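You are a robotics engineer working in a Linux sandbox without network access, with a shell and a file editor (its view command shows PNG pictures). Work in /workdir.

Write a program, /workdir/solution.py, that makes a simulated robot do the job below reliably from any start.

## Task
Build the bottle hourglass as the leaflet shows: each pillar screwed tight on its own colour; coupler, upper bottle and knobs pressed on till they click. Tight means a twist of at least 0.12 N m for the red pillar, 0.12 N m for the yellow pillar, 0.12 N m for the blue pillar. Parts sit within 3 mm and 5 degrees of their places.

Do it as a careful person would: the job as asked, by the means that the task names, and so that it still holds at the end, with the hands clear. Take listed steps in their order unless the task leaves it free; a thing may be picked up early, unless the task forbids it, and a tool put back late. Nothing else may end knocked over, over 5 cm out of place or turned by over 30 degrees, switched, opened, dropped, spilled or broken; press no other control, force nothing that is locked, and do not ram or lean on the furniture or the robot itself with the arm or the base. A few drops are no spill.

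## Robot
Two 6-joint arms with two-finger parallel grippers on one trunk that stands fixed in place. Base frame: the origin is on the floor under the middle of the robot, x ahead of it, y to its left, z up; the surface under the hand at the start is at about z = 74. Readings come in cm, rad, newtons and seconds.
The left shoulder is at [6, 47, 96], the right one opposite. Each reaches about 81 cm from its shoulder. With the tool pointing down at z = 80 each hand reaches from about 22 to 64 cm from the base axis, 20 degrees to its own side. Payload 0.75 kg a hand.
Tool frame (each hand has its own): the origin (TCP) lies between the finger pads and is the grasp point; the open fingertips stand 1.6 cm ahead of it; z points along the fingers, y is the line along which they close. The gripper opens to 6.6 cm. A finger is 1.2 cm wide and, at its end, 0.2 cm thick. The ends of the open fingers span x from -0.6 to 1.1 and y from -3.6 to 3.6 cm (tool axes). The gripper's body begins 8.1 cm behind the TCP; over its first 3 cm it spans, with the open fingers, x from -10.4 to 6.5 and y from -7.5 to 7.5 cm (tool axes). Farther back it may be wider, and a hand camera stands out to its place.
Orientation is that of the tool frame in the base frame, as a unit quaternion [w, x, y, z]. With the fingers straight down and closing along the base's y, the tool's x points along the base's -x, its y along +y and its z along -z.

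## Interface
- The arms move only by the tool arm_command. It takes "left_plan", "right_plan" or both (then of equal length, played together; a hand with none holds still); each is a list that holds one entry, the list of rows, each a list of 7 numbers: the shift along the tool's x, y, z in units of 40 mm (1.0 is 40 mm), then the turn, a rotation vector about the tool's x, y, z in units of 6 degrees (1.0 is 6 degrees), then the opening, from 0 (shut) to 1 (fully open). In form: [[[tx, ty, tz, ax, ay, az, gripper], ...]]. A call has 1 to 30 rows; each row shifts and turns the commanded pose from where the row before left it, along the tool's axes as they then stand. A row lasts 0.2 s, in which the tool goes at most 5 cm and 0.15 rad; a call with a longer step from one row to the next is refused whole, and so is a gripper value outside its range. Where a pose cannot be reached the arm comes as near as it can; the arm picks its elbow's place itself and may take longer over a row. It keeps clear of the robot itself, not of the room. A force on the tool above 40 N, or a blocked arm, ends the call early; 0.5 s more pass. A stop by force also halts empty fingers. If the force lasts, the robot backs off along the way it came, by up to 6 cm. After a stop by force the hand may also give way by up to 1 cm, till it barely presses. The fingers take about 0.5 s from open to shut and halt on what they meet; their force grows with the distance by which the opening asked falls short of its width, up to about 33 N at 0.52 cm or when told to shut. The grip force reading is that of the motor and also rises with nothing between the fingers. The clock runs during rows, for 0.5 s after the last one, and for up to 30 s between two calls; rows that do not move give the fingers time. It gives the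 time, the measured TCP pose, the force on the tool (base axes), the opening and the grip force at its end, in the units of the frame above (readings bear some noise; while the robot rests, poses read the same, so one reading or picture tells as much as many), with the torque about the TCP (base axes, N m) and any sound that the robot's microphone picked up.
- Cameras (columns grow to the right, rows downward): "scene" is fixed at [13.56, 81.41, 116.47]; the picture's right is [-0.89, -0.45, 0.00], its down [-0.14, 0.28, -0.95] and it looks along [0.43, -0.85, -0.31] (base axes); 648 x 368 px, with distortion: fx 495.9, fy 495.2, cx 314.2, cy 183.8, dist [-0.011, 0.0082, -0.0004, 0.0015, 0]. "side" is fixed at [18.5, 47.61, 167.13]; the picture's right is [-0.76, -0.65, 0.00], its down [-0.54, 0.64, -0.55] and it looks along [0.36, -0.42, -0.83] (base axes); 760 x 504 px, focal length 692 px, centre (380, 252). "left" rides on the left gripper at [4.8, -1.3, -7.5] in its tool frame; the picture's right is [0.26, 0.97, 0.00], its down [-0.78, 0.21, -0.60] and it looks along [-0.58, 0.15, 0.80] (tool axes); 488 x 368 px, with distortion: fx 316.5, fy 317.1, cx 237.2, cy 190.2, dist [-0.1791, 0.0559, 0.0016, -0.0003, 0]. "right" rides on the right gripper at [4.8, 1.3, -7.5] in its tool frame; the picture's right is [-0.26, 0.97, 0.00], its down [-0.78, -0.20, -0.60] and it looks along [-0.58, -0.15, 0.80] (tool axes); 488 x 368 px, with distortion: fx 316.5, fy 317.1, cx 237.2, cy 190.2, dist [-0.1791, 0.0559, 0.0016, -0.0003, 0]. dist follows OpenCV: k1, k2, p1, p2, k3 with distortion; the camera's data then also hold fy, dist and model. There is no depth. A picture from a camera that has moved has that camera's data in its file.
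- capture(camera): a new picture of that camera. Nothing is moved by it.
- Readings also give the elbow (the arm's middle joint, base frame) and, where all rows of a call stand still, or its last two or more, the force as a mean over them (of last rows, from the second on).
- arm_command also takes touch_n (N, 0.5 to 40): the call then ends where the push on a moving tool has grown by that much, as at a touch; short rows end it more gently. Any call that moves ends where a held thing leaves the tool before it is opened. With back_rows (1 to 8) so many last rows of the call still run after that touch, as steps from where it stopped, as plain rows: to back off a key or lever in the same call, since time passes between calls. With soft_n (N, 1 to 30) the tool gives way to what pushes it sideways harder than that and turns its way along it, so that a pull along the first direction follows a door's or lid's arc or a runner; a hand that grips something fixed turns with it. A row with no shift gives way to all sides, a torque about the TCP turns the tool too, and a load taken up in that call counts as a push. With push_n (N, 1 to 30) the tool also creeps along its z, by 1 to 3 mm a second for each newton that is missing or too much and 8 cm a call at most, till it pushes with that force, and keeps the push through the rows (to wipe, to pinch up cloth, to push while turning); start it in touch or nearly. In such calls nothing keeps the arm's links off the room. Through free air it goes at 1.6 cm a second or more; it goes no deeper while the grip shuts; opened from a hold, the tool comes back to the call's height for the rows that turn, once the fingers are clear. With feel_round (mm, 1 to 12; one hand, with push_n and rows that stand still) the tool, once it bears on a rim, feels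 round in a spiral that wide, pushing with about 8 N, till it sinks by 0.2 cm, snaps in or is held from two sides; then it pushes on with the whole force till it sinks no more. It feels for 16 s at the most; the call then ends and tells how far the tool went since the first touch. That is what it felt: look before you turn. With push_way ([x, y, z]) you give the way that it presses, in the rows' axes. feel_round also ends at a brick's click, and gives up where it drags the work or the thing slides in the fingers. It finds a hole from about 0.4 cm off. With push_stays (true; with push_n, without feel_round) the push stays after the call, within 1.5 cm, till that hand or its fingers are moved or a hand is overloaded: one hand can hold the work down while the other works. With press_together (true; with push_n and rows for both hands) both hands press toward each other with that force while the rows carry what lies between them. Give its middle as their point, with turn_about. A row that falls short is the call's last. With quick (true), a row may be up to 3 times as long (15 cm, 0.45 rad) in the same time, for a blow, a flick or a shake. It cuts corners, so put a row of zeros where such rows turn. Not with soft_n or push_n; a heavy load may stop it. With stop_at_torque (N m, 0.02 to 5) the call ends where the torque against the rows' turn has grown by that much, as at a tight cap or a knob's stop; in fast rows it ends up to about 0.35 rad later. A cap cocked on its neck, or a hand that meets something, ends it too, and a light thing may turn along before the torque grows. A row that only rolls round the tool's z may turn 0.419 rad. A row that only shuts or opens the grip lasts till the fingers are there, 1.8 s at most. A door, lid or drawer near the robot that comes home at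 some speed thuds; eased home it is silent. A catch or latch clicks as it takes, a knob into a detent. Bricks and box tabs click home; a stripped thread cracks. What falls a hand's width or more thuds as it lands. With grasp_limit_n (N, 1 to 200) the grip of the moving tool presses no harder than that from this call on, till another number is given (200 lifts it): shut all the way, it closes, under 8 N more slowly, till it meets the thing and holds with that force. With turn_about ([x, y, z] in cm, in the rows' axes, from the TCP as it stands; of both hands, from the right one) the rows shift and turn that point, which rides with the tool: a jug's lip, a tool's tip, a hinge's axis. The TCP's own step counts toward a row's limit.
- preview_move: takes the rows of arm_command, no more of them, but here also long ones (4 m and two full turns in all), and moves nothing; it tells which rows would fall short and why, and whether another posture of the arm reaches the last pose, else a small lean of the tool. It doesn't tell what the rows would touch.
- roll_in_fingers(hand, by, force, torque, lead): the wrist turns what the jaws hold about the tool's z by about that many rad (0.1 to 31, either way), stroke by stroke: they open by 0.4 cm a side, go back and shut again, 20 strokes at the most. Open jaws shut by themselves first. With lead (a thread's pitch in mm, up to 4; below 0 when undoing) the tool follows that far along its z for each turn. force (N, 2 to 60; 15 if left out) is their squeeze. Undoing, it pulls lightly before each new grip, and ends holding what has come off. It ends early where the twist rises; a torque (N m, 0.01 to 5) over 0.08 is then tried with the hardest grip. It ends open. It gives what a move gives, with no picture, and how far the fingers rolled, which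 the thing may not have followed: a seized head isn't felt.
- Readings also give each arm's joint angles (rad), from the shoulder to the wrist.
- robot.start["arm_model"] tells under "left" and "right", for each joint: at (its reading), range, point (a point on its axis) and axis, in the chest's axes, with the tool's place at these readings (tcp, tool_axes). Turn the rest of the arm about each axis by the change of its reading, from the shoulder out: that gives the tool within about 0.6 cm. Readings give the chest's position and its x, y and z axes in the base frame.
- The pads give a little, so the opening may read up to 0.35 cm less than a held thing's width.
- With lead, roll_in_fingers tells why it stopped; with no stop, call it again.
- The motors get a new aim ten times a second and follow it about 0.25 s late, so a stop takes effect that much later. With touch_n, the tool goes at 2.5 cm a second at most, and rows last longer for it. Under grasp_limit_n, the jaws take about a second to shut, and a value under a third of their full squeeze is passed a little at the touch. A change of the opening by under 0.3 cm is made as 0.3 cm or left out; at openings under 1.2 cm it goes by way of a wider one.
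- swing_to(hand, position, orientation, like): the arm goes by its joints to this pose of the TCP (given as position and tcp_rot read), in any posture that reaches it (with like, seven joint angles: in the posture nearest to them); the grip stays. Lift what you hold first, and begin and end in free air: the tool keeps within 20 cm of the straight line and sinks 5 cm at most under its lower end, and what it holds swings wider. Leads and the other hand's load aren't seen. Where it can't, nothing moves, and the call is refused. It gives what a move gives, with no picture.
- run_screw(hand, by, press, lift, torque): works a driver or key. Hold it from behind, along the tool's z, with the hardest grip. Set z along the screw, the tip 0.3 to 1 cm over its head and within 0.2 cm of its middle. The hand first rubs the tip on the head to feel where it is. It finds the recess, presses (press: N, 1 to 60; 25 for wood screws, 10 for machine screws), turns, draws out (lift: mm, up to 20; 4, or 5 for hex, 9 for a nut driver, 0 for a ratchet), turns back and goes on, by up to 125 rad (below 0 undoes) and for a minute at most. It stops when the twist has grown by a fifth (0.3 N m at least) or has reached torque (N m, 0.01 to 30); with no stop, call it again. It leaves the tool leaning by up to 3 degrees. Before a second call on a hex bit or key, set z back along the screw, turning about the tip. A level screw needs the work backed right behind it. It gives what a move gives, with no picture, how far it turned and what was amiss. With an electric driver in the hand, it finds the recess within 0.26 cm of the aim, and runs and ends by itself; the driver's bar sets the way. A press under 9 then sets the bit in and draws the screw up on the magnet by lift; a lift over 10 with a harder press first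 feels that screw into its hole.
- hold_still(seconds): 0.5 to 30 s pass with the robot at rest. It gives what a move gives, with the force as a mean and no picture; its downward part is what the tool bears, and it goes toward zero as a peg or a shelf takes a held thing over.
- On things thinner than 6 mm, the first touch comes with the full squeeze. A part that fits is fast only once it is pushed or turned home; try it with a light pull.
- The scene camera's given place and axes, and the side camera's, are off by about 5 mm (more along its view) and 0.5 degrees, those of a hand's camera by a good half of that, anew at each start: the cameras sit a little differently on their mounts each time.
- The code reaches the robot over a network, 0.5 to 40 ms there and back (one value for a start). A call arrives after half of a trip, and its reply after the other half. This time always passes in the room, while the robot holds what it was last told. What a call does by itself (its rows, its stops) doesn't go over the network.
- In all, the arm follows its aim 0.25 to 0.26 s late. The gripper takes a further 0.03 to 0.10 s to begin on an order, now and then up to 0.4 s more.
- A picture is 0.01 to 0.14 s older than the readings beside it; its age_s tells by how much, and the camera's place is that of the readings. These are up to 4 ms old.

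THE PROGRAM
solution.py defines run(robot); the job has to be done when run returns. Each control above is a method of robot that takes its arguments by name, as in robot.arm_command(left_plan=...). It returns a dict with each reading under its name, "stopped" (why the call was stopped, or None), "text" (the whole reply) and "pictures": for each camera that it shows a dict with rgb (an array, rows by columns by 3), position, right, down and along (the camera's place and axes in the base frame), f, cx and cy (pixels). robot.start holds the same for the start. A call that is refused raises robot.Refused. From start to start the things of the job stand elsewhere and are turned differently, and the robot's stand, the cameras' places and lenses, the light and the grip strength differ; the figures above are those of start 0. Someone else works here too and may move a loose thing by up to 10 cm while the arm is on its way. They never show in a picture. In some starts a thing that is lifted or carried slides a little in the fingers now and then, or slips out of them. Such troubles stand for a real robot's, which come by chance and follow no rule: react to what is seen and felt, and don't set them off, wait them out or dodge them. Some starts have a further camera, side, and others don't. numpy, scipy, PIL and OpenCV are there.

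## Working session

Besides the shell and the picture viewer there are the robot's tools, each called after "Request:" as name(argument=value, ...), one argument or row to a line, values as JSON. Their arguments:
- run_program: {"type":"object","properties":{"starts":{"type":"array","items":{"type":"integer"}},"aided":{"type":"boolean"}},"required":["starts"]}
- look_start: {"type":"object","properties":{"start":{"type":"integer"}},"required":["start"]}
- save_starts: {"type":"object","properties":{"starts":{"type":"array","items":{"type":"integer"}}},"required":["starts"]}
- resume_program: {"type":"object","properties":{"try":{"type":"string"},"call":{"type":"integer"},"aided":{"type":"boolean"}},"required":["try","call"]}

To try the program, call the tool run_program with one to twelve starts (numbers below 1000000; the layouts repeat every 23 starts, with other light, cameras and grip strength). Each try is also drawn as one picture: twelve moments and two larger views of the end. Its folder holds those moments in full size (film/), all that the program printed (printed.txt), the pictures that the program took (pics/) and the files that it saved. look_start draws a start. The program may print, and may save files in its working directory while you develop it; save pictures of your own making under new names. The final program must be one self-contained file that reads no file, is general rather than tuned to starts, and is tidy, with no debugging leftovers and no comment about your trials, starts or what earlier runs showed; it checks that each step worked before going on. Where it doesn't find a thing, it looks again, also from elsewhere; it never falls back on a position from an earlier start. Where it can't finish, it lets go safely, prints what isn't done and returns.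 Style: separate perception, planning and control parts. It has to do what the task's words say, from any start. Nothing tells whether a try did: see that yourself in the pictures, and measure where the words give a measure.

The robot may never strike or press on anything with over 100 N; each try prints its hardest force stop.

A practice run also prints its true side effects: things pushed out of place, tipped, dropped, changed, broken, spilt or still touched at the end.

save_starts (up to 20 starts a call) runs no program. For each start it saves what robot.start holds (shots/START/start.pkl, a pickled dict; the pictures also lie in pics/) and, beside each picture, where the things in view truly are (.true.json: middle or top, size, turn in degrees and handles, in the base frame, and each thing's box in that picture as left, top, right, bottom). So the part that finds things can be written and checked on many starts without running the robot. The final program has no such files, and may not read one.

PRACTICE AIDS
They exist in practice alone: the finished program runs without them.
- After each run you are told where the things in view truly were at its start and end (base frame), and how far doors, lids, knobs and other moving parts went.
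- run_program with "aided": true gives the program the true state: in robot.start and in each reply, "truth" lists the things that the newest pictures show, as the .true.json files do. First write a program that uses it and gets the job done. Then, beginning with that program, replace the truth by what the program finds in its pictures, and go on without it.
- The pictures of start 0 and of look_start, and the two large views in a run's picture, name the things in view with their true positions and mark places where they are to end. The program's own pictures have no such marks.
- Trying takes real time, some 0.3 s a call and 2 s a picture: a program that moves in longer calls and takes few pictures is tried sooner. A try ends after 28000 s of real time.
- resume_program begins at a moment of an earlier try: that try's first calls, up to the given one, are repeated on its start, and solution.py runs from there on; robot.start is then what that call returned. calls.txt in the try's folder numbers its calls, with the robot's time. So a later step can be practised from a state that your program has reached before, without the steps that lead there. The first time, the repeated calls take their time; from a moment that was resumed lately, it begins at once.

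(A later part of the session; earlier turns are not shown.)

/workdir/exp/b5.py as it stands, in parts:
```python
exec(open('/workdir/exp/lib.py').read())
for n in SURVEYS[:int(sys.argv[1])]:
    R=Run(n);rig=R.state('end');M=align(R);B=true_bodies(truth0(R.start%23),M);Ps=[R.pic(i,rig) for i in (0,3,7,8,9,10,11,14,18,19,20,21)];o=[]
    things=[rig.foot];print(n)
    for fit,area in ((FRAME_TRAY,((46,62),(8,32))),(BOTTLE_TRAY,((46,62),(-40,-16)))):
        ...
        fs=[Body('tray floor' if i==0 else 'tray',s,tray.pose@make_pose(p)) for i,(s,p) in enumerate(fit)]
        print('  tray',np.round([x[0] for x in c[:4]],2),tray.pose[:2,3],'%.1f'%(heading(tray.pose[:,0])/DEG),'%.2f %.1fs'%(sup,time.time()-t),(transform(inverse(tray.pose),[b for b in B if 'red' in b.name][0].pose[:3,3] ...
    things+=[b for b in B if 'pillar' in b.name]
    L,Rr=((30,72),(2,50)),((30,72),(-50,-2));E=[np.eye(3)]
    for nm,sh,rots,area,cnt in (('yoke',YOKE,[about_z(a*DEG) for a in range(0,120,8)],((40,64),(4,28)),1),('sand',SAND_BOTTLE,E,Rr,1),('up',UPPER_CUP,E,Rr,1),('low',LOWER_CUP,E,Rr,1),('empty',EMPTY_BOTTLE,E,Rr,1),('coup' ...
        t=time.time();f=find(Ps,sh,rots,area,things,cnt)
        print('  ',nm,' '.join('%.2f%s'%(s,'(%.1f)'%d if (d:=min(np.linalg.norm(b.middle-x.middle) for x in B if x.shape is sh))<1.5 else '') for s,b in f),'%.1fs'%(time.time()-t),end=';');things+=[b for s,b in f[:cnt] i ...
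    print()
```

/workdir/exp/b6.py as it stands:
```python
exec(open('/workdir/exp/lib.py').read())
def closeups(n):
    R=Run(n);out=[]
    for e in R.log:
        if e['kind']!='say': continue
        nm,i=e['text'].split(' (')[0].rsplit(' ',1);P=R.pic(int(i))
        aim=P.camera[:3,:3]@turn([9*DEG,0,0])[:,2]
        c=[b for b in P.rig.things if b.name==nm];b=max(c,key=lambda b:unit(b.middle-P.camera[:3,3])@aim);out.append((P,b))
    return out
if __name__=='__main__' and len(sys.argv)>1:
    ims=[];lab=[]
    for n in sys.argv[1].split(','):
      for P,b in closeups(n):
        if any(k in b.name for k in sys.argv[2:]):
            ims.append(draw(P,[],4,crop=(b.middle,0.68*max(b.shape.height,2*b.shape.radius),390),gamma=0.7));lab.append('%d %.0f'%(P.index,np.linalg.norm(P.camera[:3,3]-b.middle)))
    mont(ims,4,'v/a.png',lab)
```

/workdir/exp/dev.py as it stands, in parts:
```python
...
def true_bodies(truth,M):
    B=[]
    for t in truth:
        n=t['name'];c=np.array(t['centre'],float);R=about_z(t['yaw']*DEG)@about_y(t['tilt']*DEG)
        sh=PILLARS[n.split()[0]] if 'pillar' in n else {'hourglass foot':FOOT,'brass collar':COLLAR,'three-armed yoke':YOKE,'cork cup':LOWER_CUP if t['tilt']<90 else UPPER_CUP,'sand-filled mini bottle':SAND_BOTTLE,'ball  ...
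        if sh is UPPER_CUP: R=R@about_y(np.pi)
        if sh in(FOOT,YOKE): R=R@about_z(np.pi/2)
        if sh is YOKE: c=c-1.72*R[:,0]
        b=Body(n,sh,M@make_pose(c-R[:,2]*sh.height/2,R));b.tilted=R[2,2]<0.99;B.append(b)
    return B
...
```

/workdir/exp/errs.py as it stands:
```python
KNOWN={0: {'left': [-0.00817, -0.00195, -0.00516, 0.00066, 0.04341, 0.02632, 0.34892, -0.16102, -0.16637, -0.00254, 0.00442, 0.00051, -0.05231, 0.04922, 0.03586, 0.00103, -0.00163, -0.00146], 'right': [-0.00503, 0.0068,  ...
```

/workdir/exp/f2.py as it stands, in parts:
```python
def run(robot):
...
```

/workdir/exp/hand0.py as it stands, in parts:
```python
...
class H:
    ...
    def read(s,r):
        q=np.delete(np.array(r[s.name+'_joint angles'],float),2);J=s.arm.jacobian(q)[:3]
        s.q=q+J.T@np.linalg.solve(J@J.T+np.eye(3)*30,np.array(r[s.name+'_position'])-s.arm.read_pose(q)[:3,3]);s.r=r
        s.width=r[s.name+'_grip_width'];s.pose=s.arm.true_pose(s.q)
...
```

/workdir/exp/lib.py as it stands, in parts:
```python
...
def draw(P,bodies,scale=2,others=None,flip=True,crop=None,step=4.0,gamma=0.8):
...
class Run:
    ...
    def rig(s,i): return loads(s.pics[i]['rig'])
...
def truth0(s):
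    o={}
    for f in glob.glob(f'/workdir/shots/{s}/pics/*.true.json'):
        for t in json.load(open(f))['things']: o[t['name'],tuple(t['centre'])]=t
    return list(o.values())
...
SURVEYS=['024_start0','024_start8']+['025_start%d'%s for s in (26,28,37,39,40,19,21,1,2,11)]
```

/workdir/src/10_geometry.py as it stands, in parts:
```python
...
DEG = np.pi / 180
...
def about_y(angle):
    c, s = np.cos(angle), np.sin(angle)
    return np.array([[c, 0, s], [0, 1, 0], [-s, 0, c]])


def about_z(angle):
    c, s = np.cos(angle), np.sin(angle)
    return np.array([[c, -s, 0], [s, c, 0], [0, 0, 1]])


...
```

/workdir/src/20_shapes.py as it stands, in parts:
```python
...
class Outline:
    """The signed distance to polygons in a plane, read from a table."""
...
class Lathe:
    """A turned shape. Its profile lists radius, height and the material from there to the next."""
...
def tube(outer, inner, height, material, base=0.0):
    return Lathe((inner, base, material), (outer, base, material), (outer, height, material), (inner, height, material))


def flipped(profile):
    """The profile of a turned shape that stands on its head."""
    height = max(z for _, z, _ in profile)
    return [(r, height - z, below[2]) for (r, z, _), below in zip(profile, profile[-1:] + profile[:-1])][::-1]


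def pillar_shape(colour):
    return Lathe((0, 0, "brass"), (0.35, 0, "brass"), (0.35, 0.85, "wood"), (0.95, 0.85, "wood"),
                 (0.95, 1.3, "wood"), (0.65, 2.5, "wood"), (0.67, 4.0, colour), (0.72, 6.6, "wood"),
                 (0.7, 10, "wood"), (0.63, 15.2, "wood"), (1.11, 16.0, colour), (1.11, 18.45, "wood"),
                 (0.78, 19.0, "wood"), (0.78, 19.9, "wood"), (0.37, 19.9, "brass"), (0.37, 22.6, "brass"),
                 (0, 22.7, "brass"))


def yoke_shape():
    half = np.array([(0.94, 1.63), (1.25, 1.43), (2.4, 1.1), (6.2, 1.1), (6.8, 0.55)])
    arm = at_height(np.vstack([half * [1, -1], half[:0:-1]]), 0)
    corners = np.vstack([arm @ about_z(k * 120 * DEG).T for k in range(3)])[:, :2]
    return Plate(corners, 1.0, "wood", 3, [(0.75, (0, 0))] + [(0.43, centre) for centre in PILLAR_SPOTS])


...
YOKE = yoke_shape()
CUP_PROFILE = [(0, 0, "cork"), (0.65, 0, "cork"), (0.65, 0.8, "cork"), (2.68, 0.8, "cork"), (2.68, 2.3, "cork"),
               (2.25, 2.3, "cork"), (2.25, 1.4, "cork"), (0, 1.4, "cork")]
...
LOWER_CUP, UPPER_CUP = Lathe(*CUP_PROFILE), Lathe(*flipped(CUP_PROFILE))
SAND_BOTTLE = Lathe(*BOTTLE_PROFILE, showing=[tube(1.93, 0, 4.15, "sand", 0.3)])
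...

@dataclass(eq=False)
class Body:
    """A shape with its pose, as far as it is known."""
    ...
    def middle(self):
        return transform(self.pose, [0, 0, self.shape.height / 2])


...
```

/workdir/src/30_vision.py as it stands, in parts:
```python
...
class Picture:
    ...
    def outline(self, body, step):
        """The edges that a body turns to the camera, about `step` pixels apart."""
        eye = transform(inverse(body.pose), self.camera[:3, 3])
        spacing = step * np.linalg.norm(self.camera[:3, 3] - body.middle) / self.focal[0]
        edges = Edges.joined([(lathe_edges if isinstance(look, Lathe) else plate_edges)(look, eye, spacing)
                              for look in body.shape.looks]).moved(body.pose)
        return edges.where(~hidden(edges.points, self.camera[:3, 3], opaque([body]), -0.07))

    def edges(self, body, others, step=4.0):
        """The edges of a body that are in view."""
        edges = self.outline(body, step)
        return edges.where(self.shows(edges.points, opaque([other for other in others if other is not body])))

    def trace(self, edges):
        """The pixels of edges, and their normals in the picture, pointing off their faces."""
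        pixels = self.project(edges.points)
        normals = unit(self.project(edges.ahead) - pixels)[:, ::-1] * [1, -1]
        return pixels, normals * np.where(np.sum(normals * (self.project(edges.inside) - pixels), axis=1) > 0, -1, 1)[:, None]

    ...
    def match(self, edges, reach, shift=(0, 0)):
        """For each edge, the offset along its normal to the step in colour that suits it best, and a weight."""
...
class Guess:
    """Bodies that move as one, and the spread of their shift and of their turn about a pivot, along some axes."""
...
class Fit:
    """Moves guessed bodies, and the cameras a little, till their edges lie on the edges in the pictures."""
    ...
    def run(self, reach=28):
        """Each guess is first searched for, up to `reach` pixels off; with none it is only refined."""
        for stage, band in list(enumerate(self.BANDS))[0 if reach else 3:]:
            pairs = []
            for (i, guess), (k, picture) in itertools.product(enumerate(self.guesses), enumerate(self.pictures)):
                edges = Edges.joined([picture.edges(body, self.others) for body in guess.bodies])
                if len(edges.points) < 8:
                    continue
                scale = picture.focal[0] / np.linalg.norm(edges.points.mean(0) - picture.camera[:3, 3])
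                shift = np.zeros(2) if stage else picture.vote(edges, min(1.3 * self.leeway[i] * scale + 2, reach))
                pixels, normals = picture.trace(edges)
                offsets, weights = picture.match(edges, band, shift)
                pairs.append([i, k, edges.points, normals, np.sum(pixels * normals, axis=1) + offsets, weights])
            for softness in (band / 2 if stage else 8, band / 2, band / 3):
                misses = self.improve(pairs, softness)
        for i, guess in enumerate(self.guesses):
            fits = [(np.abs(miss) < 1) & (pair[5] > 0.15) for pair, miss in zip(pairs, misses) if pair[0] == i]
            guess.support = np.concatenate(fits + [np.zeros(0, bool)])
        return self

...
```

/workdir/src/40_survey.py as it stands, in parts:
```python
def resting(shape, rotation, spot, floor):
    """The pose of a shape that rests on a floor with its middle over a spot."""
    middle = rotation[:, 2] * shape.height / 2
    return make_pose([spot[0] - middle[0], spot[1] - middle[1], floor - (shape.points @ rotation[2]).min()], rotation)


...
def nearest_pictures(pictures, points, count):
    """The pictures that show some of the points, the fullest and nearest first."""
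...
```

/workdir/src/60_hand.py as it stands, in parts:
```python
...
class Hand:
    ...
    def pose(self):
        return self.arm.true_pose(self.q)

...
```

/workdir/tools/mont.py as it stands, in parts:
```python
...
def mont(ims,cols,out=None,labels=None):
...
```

View /workdir/v/a.png

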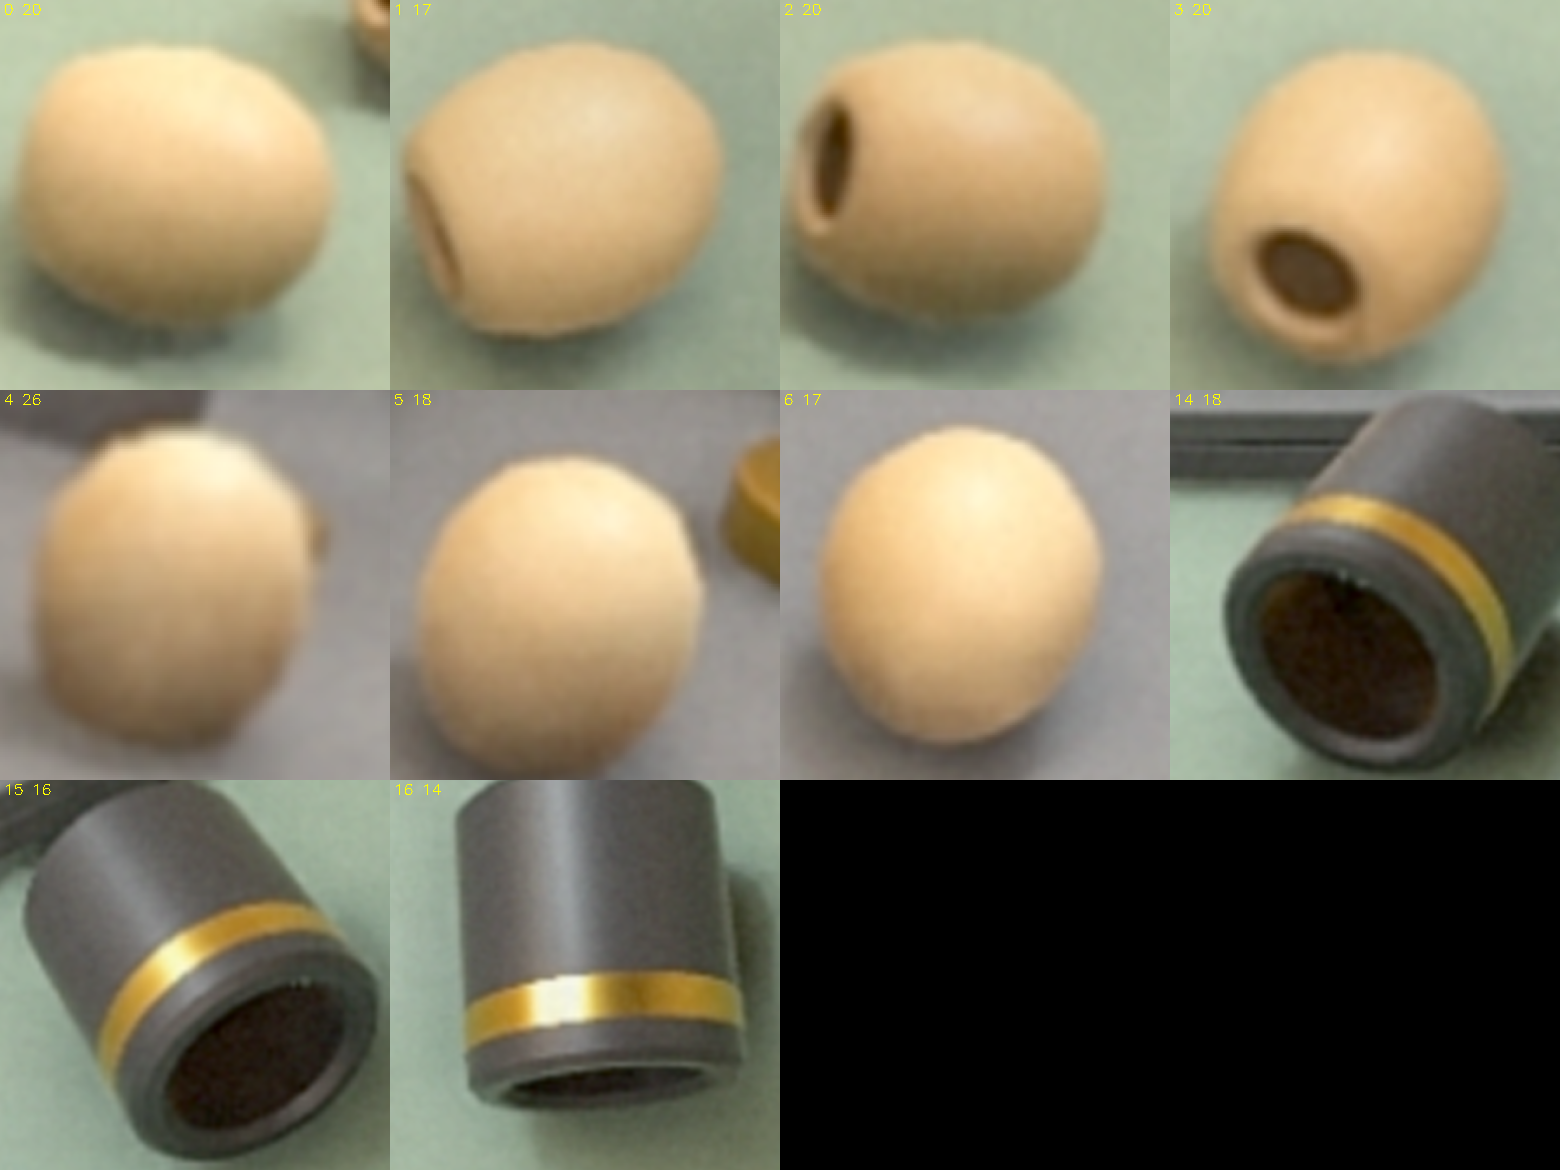

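```bash
cd /workdir && python3 exp/b6.py 026_start0,027_start8 cup bottle
```

```text
(no output)
```

View /workdir/v/a.png

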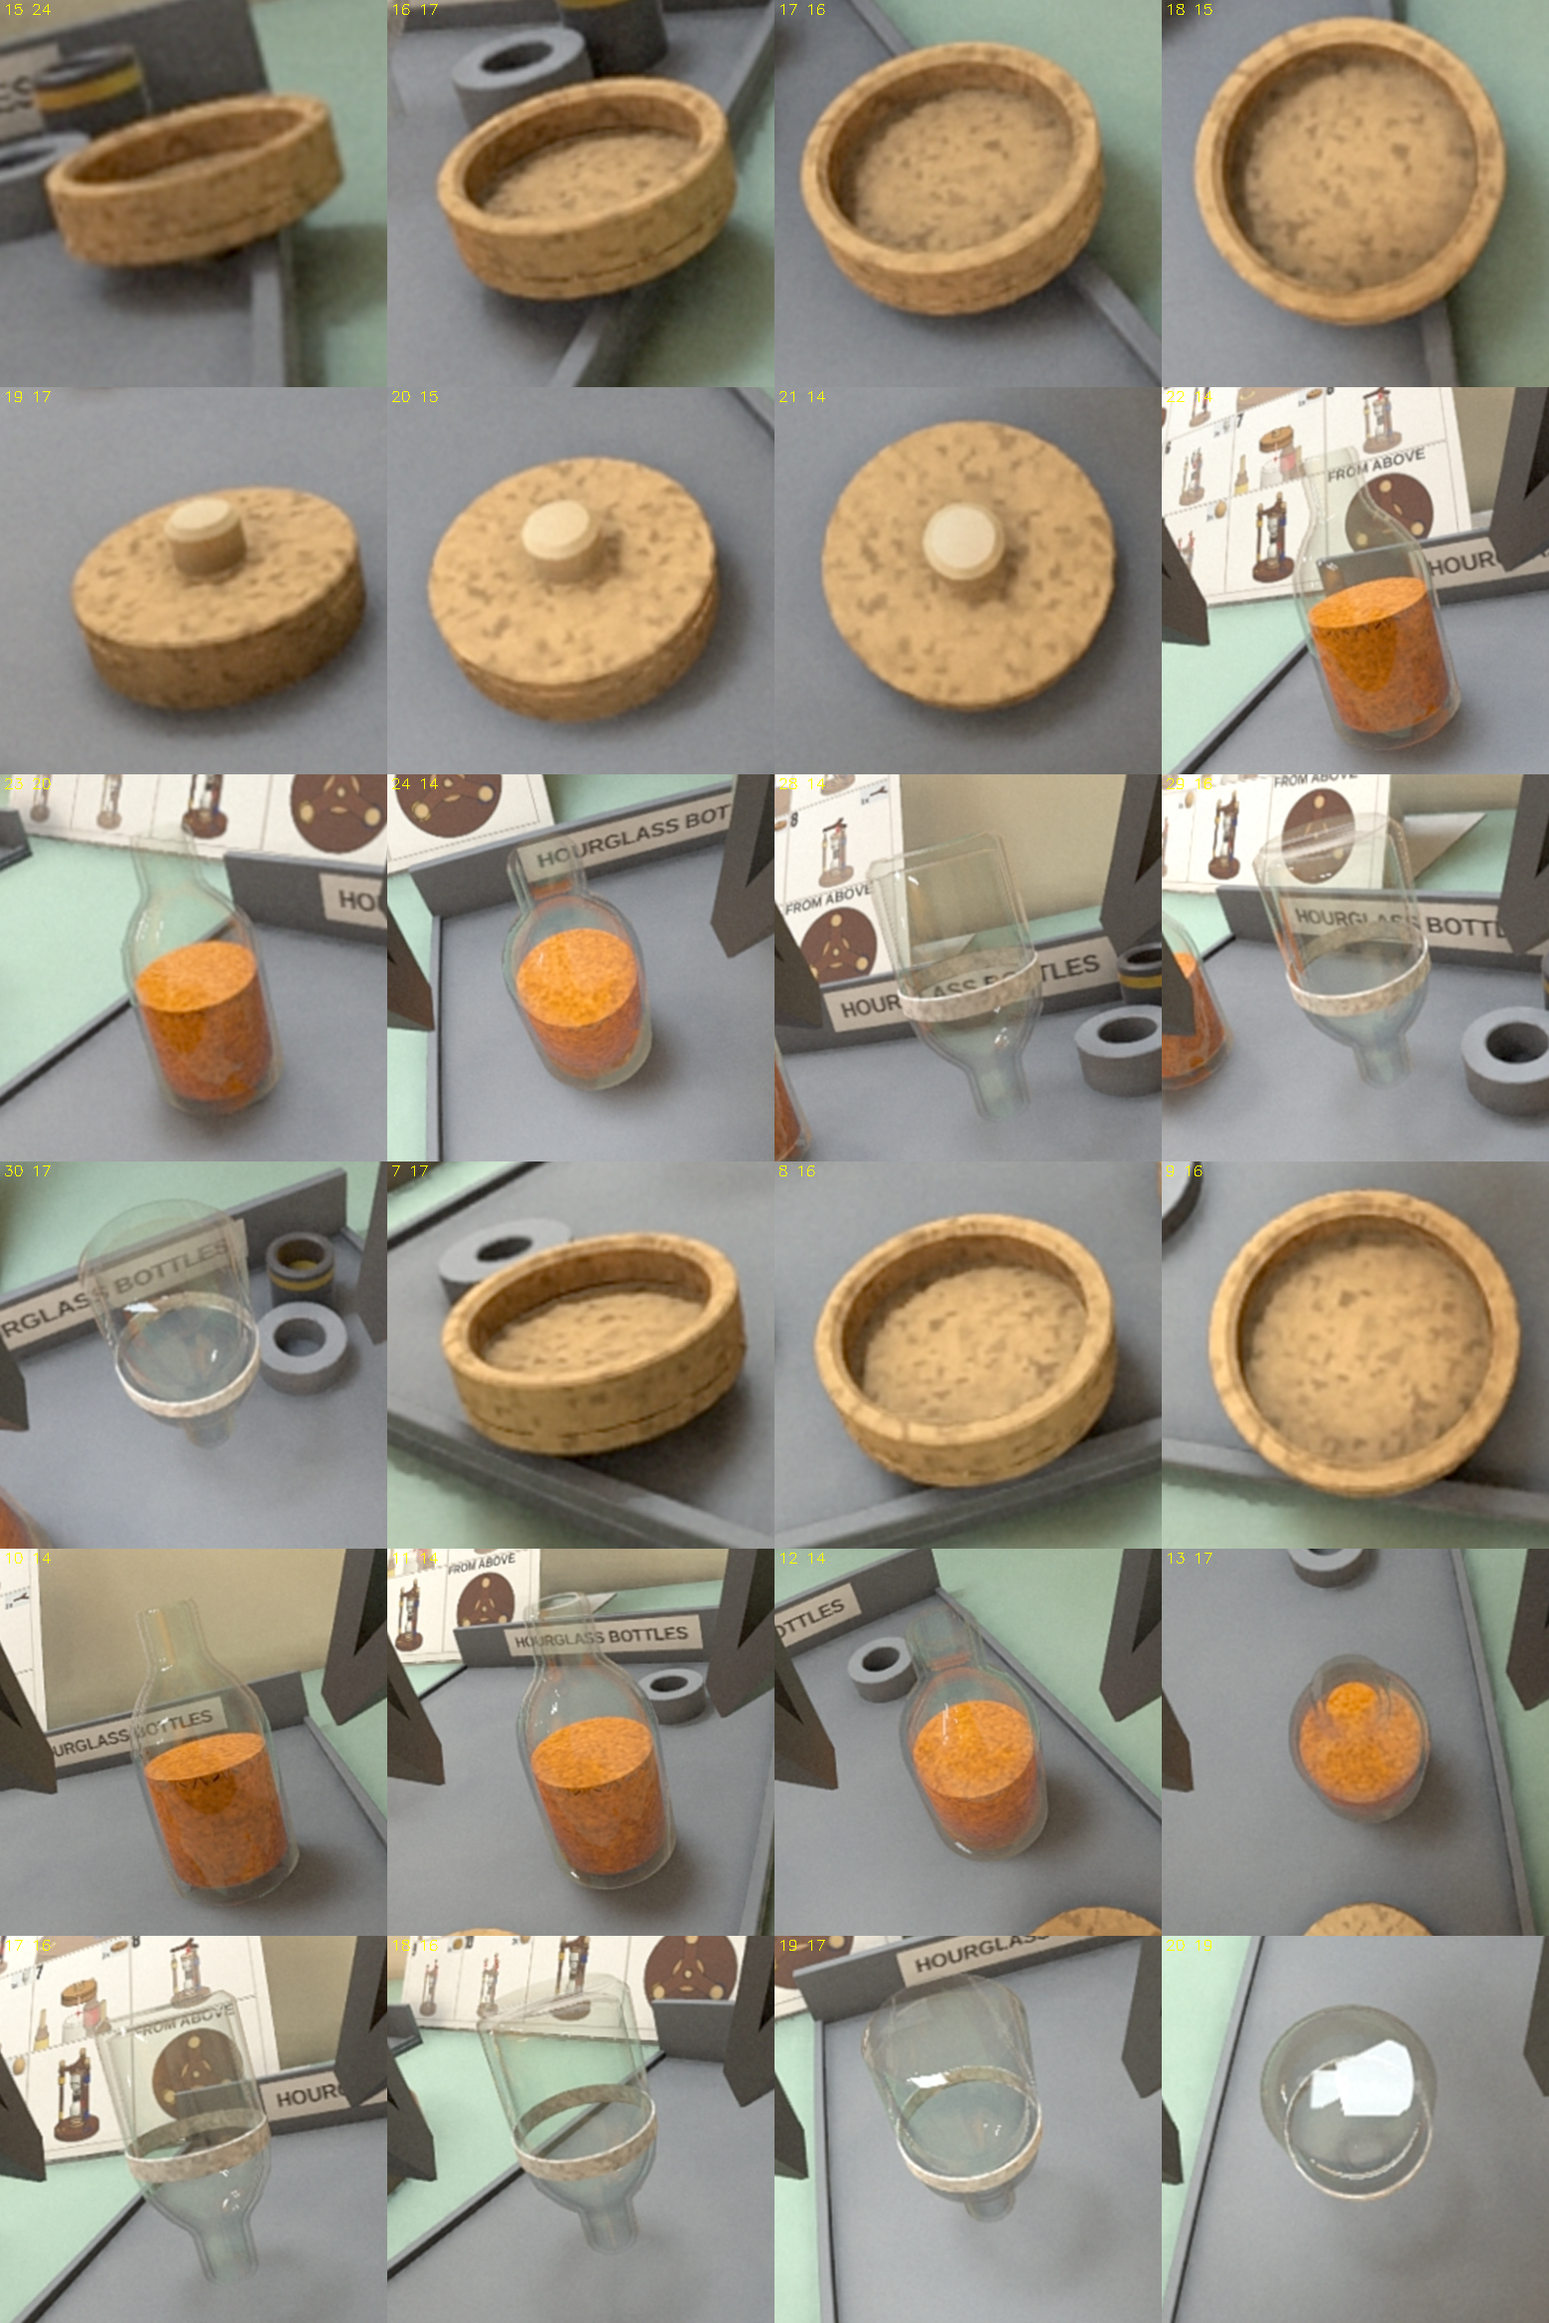

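```bash
cd /workdir && cat > exp/b7.py <<'EOF'
import sys;argv=sys.argv;sys.argv=argv[:1]
exec(open('/workdir/exp/b6.py').read())
from scipy.spatial import cKDTree
Outline.CELL=0.03
def cup(p): return [(0,0,'beech'),(p[0]-.12,0,'beech'),(p[0],.12,'beech'),(p[0],p[1],'cork'),(p[2]-p[3],p[1],'cork'),(p[2],p[1]+p[3],'cork'),(p[2],2.3-p[4],'cork'),(p[2]-p[4],2.3,'cork'),(p[5],2.3,'cork'),(p[5],p[6],'cork'),(0,p[6],'cork')]
def bot(p): return [(0,0,'glass'),(p[0]-.25,0,'glass'),(p[0],.25,'glass'),(p[0],p[1],'glass'),(p[2],6.1,'glass'),(p[3],6.8,'glass'),(p[4],p[5],'glass'),(p[4],9,'glass'),(0,9,'glass')]
M={'cup':([.65,.8,2.7,.1,.08,2.27,1.3],lambda p,b:Lathe(*(cup(p) if b is LOWER_CUP else flipped(cup(p))))),
 'bottle':([2.18,5.3,1.9,1.25,.9,7.2,1.93,4.15,.3,2.24,4.3,5.0],lambda p,b:Lathe(*bot(p),showing=[tube(p[6],0,p[7],'sand',p[8])]) if b is SAND_BOTTLE else Lathe(*flipped(bot(p)),showing=[tube(p[9],p[9]-.06,p[11],'tape',p[10])])),
 'coupler':([1.38,.12,2.2,2.6,.95,.1,1.5],lambda p,b:Lathe((0,1.4,'black'),(p[4],1.4,'black'),(p[4],0,'black'),(p[0]-p[1],0,'black'),(p[0],p[1],'black'),(p[0],p[2],'brass'),(p[0],p[3],'black'),(p[0],3-p[1],'black'),(p[0]-p[1],3,'black'),(p[4],3,'black'),(p[4],1.6,'black'),(0,1.6,'black'))),
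 'knob':([.38,.58,.85,1.0,1.0,.85,.5],lambda p,b:Lathe((0,1.2,'hole'),(p[0],1.2,'hole'),(p[0],0,'beech'),(p[1],0,'beech'),(p[2],.35,'beech'),(p[3],.9,'beech'),(p[4],1.35,'beech'),(p[5],1.8,'beech'),(p[6],2.18,'beech'),(0,2.3,'beech'))),
 'collar':([1.0,.42,.08],lambda p,b:Lathe((p[1],0,'brass'),(p[0]-p[2],0,'brass'),(p[0],p[2],'brass'),(p[0],.8-p[2],'brass'),(p[0]-p[2],.8,'brass'),(p[1],.8,'brass'))),
 'pillar':([.67,4.0,.72,6.6,.7,.63,15.2,1.11,16,18.45,.78,19,19.9,.37,.8],lambda p,b:Lathe((0,0,"brass"),(0.35,0,"brass"),(0.35,0.85,"wood"),(0.95,0.85,"wood"),(0.95,1.3,"wood"),(0.65,2.5,"wood"),(p[0],p[1],'blue'),(p[2],p[3],"wood"),(p[4],10,"wood"),(p[5],p[6],"wood"),(p[14],p[8]-.01,'blue'),(p[7],p[8],'blue'),(p[7],p[9],"wood"),(p[10],p[11],"wood"),(p[10],p[12],"wood"),(p[13],p[12],"brass"),(p[13],22.6,"brass"),(0,22.7,"brass")))}
key=argv[1];p0,make=M[key];p=np.array(p0);V=[]
for n in ('026_start0','027_start8'):
    G={}
    for P,b in closeups(n):
        if key in b.name: G.setdefault((b.name,tuple(b.pose[:3,3].round(0))),[b,b.shape,P.rig.things,[]])[3].append(P)
    V+=G.values()
for v in V:
    b=v[0];v[2]=[x for x in v[2] if x is not b and x.name!='wall']
    if b.tilted:
        best=[]
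        for a in range(0,360,20):
          for t in (80,100,120) if key=='knob' else (90,):
            x=Body('',make(p,v[1]),resting(v[1],about_z(a*DEG)@about_y(t*DEG),b.middle,74));g=Guess([x],np.array([.3,.3,.05,.15,.15,.15]));Fit([copy.copy(P) for P in v[3]],[g],v[2]).run(8);best.append((g.support.sum()-(~g.support).sum(),a,t,x.pose))
        best.sort(key=lambda x:-x[0]);b.pose=best[0][3];print([x[:3] for x in best[:8]],b.pose[:3,2])
for it in range(5):
    data=[]
    for b,sh,things,Ps in V:
        b.shape=make(p,sh);g=Guess([b],np.array([.3,.3,.1]+[.1 if b.tilted else .005]*3));Fit(Ps,[g],things).run(10 if it==0 else 0)
        for P in Ps:
            e=P.edges(b,things,2.5);px,nn=P.trace(e);o,w=P.match(e,3.5 if it<2 else 2.5);k=w>0.15;data.append((P,b,sh,(px+o[:,None]*nn)[k],nn[k],w[k]))
    def f(x):
        S={};r=[]
        for P,b,sh,m,nn,w in data:
            if sh not in S: S[sh]=make(x,sh)
            e=P.outline(Body('',S[sh],b.pose),1.2);px,n2=P.trace(e);j=cKDTree(np.c_[px,4*n2]).query(np.c_[m,4*nn])[1];r.append(np.sum((m-px[j])*n2[j],1)*np.sqrt(w))
        return np.concatenate(r)
    r=f(p);J=np.array([np.clip((f(p+.008*e)-f(p-.008*e))/.016,-60,60) for e in np.eye(len(p))]).T
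    d=np.zeros(len(p))
    for k in range(6): W=1/(1+((r+J@d)/.7)**2);d=-np.linalg.solve(J.T*W@J+30*np.eye(len(p)),J.T*W@r)
    p=p+d;print(p.round(3).tolist(),np.median(abs(r)).round(2))
ims=[]
for b,sh,things,Ps in V:
    b.shape=make(p,sh)
    for P in Ps: ims.append(draw(P,[b],4,things,crop=(b.middle,0.62*max(b.shape.height,2*b.shape.radius),390),gamma=0.7) if key!='pillar' else draw(P,[b],2,things))
mont(ims[:12],4 if key!='pillar' else 2,'v/%s.png'%key)
EOF
for k in cup coupler knob; do python3 exp/b7.py $k | tail -4 & done; wait; for k in bottle collar pillar; do python3 exp/b7.py $k | tail -2 & done; wait
```

```text
[0.694, 0.849, 2.693, 0.055, 0.062, 2.265, 1.272] 0.29
[0.695, 0.862, 2.691, 0.052, 0.058, 2.262, 1.279] 0.27
[0.695, 0.868, 2.69, 0.054, 0.054, 2.258, 1.285] 0.26
[0.693, 0.877, 2.688, 0.052, 0.05, 2.254, 1.288] 0.27
[1.387, 0.118, 2.192, 2.611, 1.02, 0.1, 1.5] 0.22
[1.387, 0.119, 2.192, 2.61, 1.026, 0.1, 1.5] 0.18
[1.388, 0.119, 2.193, 2.61, 1.031, 0.1, 1.5] 0.17
[1.388, 0.119, 2.192, 2.61, 1.035, 0.1, 1.5] 0.16
[0.361, 0.612, 0.86, 1.013, 1.05, 0.857, 0.485] 0.36
[0.368, 0.623, 0.863, 1.01, 1.05, 0.858, 0.483] 0.33
[0.412, 0.635, 0.864, 1.004, 1.055, 0.859, 0.48] 0.31
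[0.44, 0.652, 0.862, 1.01, 1.052, 0.86, 0.479] 0.32
[0.958, 0.495, 0.02] 0.15
[0.957, 0.493, 0.023] 0.15
[0.723, 4.045, 0.701, 6.631, 0.728, 0.64, 15.035, 1.145, 16.029, 18.5, 0.799, 19.07, 19.89, 0.39, 0.974] 0.17
[0.724, 4.044, 0.702, 6.634, 0.73, 0.641, 15.05, 1.148, 16.032, 18.497, 0.802, 19.071, 19.888, 0.391, 1.021] 0.17
[2.192, 5.167, 1.794, 1.267, 0.917, 7.23, 1.929, 4.178, 0.656, 2.249, 4.301, 4.995] 0.25
[2.193, 5.161, 1.797, 1.274, 0.919, 7.248, 1.931, 4.184, 0.658, 2.25, 4.3, 4.995] 0.25
```

```bash
cd /workdir && python3 exp/b7.py knob | head -3; python3 - <<'EOF'
import cv2,numpy as np
ims=[cv2.imread(f'/workdir/v/{k}.png') for k in('knob','collar','coupler')]
im=np.vstack([ims[0][:780],ims[1][:390],ims[2][:780]]);cv2.imwrite('/workdir/v/a.png',cv2.resize(im,None,fx=.8,fy=.8,interpolation=cv2.INTER_AREA))
EOF
```

```text
[(np.int64(72), 260, 80), (np.int64(61), 100, 80), (np.int64(58), 280, 100), (np.int64(54), 260, 100), (np.int64(53), 80, 80), (np.int64(52), 40, 100), (np.int64(52), 80, 120), (np.int64(49), 280, 80)] [-0.08 -0.96  0.28]
[(np.int64(49), 260, 80), (np.int64(49), 300, 80), (np.int64(44), 80, 100), (np.int64(44), 280, 100), (np.int64(43), 120, 100), (np.int64(41), 80, 80), (np.int64(41), 100, 100), (np.int64(41), 120, 80)] [-0.32 -0.94  0.12]
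[0.382, 0.604, 0.857, 1.01, 1.037, 0.86, 0.489] 0.41
```

View /workdir/v/a.png

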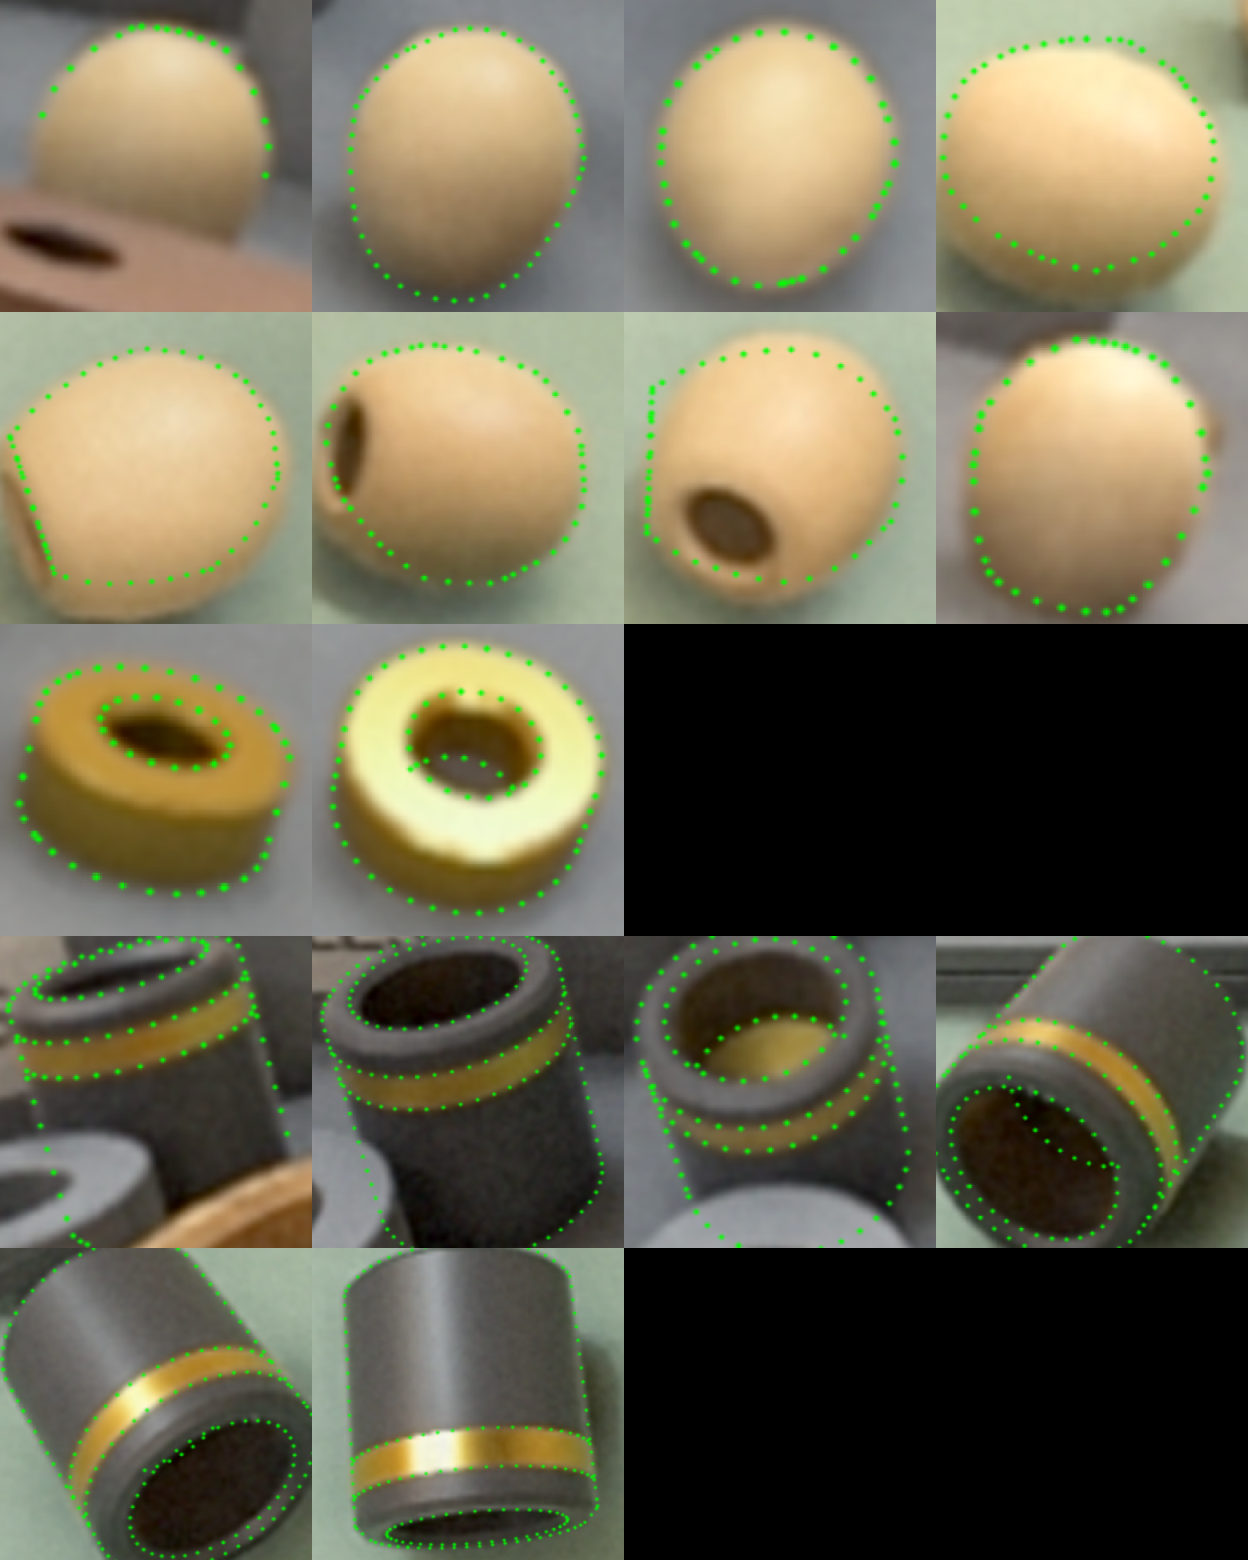

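```bash
cd /workdir && python3 - <<'EOF'
p='/workdir/src/20_shapes.py';s=open(p).read()
a=s.index('def pillar_shape');b=s.index('def yoke_shape')
s=s[:a]+'''def pillar_shape(colour):
    return Lathe((0, 0, "brass"), (0.35, 0, "brass"), (0.35, 0.85, "wood"), (0.95, 0.85, "wood"),
                 (0.95, 1.3, "wood"), (0.68, 2.5, "wood"), (0.71, 4.04, colour), (0.71, 6.63, "wood"),
                 (0.72, 10, "wood"), (0.64, 15.05, "wood"), (1.13, 16.03, colour), (1.13, 18.5, "wood"),
                 (0.8, 19.07, "wood"), (0.8, 19.89, "wood"), (0.38, 19.89, "brass"), (0.38, 22.62, "brass"),
                 (0, 22.7, "brass"))


'''+s[b:]
a=s.index('CUP_PROFILE =');b=s.index('@dataclass(eq=False)')
s=s[:a]+'''CUP_PROFILE = [(0, 0, "beech"), (0.55, 0, "beech"), (0.67, 0.12, "beech"), (0.67, 0.85, "cork"), (2.68, 0.85, "cork"),
               (2.68, 2.29, "cork"), (2.26, 2.29, "cork"), (2.26, 1.29, "cork"), (0, 1.29, "cork")]
BOTTLE_PROFILE = [(0, 0, "glass"), (1.95, 0, "glass"), (2.19, 0.25, "glass"), (2.19, 5.16, "glass"), (1.8, 6.1, "glass"),
                  (1.27, 6.8, "glass"), (0.92, 7.25, "glass"), (0.92, 9, "glass"), (0, 9, "glass")]
LOWER_CUP, UPPER_CUP = Lathe(*CUP_PROFILE), Lathe(*flipped(CUP_PROFILE))
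SAND_BOTTLE = Lathe(*BOTTLE_PROFILE, showing=[tube(1.93, 0, 4.18, "sand", 0.6)])
EMPTY_BOTTLE = Lathe(*flipped(BOTTLE_PROFILE), showing=[tube(2.25, 2.19, 5.0, "tape", 4.3)])
COUPLER = Lathe((0, 1.4, "brass"), (0.97, 1.4, "black"), (0.97, 0, "black"), (1.27, 0, "black"), (1.39, 0.12, "black"),
                (1.39, 2.19, "brass"), (1.39, 2.61, "black"), (1.39, 2.88, "black"), (1.27, 3.0, "black"),
                (0.97, 3.0, "black"), (0.97, 1.6, "brass"), (0, 1.6, "brass"))
COLLAR = tube(0.96, 0.48, 0.8, "brass")
KNOB = Lathe((0, 1.2, "hole"), (0.42, 1.2, "hole"), (0.42, 0, "beech"), (0.62, 0, "beech"), (0.87, 0.35, "beech"),
             (1.04, 0.9, "beech"), (1.07, 1.35, "beech"), (0.88, 1.8, "beech"), (0.5, 2.18, "beech"), (0, 2.3, "beech"))


'''+s[b:]
open(p,'w').write(s)
p='/workdir/src/30_vision.py';s=open(p).read()
s=s.replace('''            fits = [(np.abs(miss) < 1) & (pair[5] > 0.15) for pair, miss in zip(pairs, misses) if pair[0] == i]
            guess.support = np.concatenate(fits + [np.zeros(0, bool)])''','''            fits = [np.minimum(pair[5] / 0.5, 1) / (1 + miss ** 4) for pair, miss in zip(pairs, misses) if pair[0] == i]
            guess.support = np.concatenate(fits + [np.zeros(0)])''')
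open(p,'w').write(s)
s=open('/workdir/exp/b5.py').read()
s=s.replace("for n in SURVEYS[:int(sys.argv[1])]:","ims=[];lab=[]\nfor n in SURVEYS[:int(sys.argv[1])]:").replace("things=[rig.foot];print(n)","things=[rig.foot];print(n,end='')")
s=s.replace("('knob',KNOB,E,L,3),('collar',COLLAR,E,L,3)","('collar',COLLAR,E,L,3),('knob',KNOB,E,L,3)").replace("print('  tray',","0 and print('  tray',")
s=s.replace("'%.1fs'%(time.time()-t),end=';');things+=[b for s,b in f[:cnt] if s>0.5]","""end=';')
        for s,b in f[:cnt+1]:
            bad=min(np.linalg.norm(b.middle-x.middle) for x in B if x.shape is sh)>1.0
            if bad and s>0.6:
                for P in nearest_pictures(Ps,b.middle[None],2): ims.append(draw(P,[b],4,things,crop=(b.middle,max(3,b.shape.height*.7),200)));lab.append('%s %s %.2f'%(R.start,nm,s))
        things+=[b for s,b in f[:cnt] if s>0.5]""").replace("for s,b in f)","for s,b in f[:cnt+1])")
open('/workdir/exp/b5.py','w').write(s+"mont(ims[:48],8,'v/a.png',lab)\n")
EOF
sed -i 's/c=c-1.72\*R/c=c-1.3*R/' exp/dev.py; python3 exp/b5.py 12; python3 -c "
exec(open('/workdir/exp/lib.py').read())
print(YOKE.corners.min(0),YOKE.corners.max(0));print([t for t in truth0(8) if 'knob' in t['name'] or 'yoke' in t['name']])"
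```

```text
024_start0   yoke 0.89(0.9) 0.89(0.9);   sand 0.77(0.1) 0.51;   up 0.80(0.2) 0.74;   low 0.84(0.1) 0.65;   empty 0.79(0.3) 0.44;   coup 0.64(0.4) 0.57;   collar 0.84(0.3) 0.82(0.3) 0.81(0.3) 0.60;   knob 0.81(0.1) 0.73(0.4) 0.73(0.2) 0.37;
024_start8   yoke 0.90(0.9) 0.39;   sand 0.75(0.2) 0.56;   up 0.86(0.2) 0.69;   low 0.78(0.2) 0.71;   empty 0.78(0.3) 0.47;   coup 0.57 0.47;   collar 0.82(0.2) 0.79(0.1) 0.78(0.1) 0.48;   knob 0.77(0.1) 0.72(0.2) 0.70(0.2) 0.43;
025_start26   yoke 0.90(0.9) 0.30;   sand 0.72(0.2) 0.57;   up 0.80(0.2) 0.63;   low 0.77(0.1) 0.69;   empty 0.71(0.3) 0.48;   coup 0.62(0.2) 0.57;   collar 0.89(0.1) 0.87(0.1) 0.84(0.1) 0.54;   knob 0.87(0.1) 0.84(0.1) 0.81(0.2) 0.68(0.2);
025_start28   yoke 0.92(0.8) 0.38;   sand 0.65(0.0) 0.54;   up 0.82(0.1) 0.63;   low 0.74(0.2) 0.67;   empty 0.69(0.1) 0.42;   coup 0.64(0.1) 0.56;   collar 0.86(0.1) 0.84(0.1) 0.83(0.1) 0.63;   knob 0.83(0.2) 0.79(0.1) 0.66(0.1) 0.47;
025_start37   yoke 0.91(0.8) 0.29;   sand 0.78(0.1) 0.56;   up 0.82(0.1) 0.74;   low 0.84(0.1) 0.67;   empty 0.74(0.1) 0.46;   coup 0.78(0.1) 0.60;   collar 0.86(0.1) 0.85(0.1) 0.79(0.1) 0.54;   knob 0.88(0.1) 0.86(0.1) 0.74(0.3) 0.61;
025_start39   yoke 0.86(0.8) 0.29;   sand 0.72(0.1) 0.57;   up 0.85(0.1) 0.74;   low 0.82(0.1) 0.66;   empty 0.74(0.2) 0.45;   coup 0.59 0.54;   collar 0.81(0.1) 0.81(0.2) 0.75(0.1) 0.50;   knob 0.75(0.1) 0.74(0.1) 0.63(0.3) 0.45;
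025_start40   yoke 0.80(0.8) 0.35;   sand 0.81(0.1) 0.52;   up 0.87(0.1) 0.71;   low 0.79(0.1) 0.72;   empty 0.72(0.2) 0.45;   coup 0.70(0.1) 0.59;   collar 0.84(0.2) 0.79(0.2) 0.76(0.1) 0.43;   knob 0.78(0.1) 0.78(0.1) 0.68(0.4) 0.56;
025_start19   yoke 0.93(0.8) 0.46(1.4);   sand 0.81(0.1) 0.62;   up 0.85(0.1) 0.76;   low 0.70(0.5) 0.69;   empty 0.81(0.3) 0.48;   coup 0.69(0.0) 0.65;   collar 0.88(0.1) 0.82(0.1) 0.79(0.1) 0.49;   knob 0.88(0.1) 0.86(0.1) 0.84(0.1) 0.46;
025_start21   yoke 0.91(0.8) 0.53(0.9);   sand 0.79(0.1) 0.56;   up 0.86(0.1) 0.66;   low 0.72 0.68(0.3);   empty 0.75(0.2) 0.47;   coup 0.68(0.0) 0.60;   collar 0.87(0.2) 0.83(0.1) 0.80(0.1) 0.56;   knob 0.84(0.1) 0.83(0.2) 0.78(0.2) 0.45;
025_start1   yoke 0.92(0.8) 0.39;   sand 0.78(0.2) 0.56;   up 0.80(0.2) 0.66;   low 0.82(0.3) 0.68;   empty 0.46 0.45;   coup 0.59 0.50;   collar 0.86(0.1) 0.83(0.1) 0.78(0.3) 0.51;   knob 0.79(0.2) 0.78(0.2) 0.77(0.1) 0.46;
025_start2   yoke 0.93(0.9) 0.38;   sand 0.77(0.1) 0.56;   up 0.81(0.2) 0.70;   low 0.80(0.2) 0.68;   empty 0.78(0.2) 0.42;   coup 0.65(0.1) 0.60;   collar 0.88(0.3) 0.78(0.2) 0.75(0.1) 0.46;   knob 0.91(0.3) 0.88(0.2) 0.87(0.3) 0.54;
025_start11   yoke 0.91(0.8) 0.41(1.3);   sand 0.70(0.1) 0.54;   up 0.78(0.2) 0.61;   low 0.78(0.1) 0.58;   empty 0.74(0.2) 0.38;   coup 0.57(0.1) 0.46;   collar 0.88(0.0) 0.81(0.2) 0.81(0.2) 0.52;   knob 0.87(0.1) 0.84(0.1) 0.67(0.2) 0.57;
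[-4.05 -6.16] [6.8  6.16]
[{'name': 'three-armed yoke', 'centre': [51.6, 13.5, 76.0], 'size': [12.4, 10.9, 1.0], 'yaw': 90.0, 'tilt': 0, 'foot_top_z': [75.5, 76.5]}, {'name': 'ball knob', 'centre': [61.0, 38.9, 75.0], 'size': [2.2, 2.1, 2.3], 'yaw': -150.0, 'tilt': 81, 'foot_top_z': [73.5, 76.6]}, {'name': 'ball knob', 'centre': [66.8, 38.2, 75.0], 'size': [2.2, 2.1, 2.3], 'yaw': 43.0, 'tilt': 99, 'foot_top_z': [73.8, 76.2]}, {'name': 'ball knob', 'centre': [55.3, 28.8, 75.7], 'size': [2.2, 2.1, 2.3], 'yaw': -12.0, 'tilt': 0, 'foot_top_z': [74.6, 76.9]}]
```

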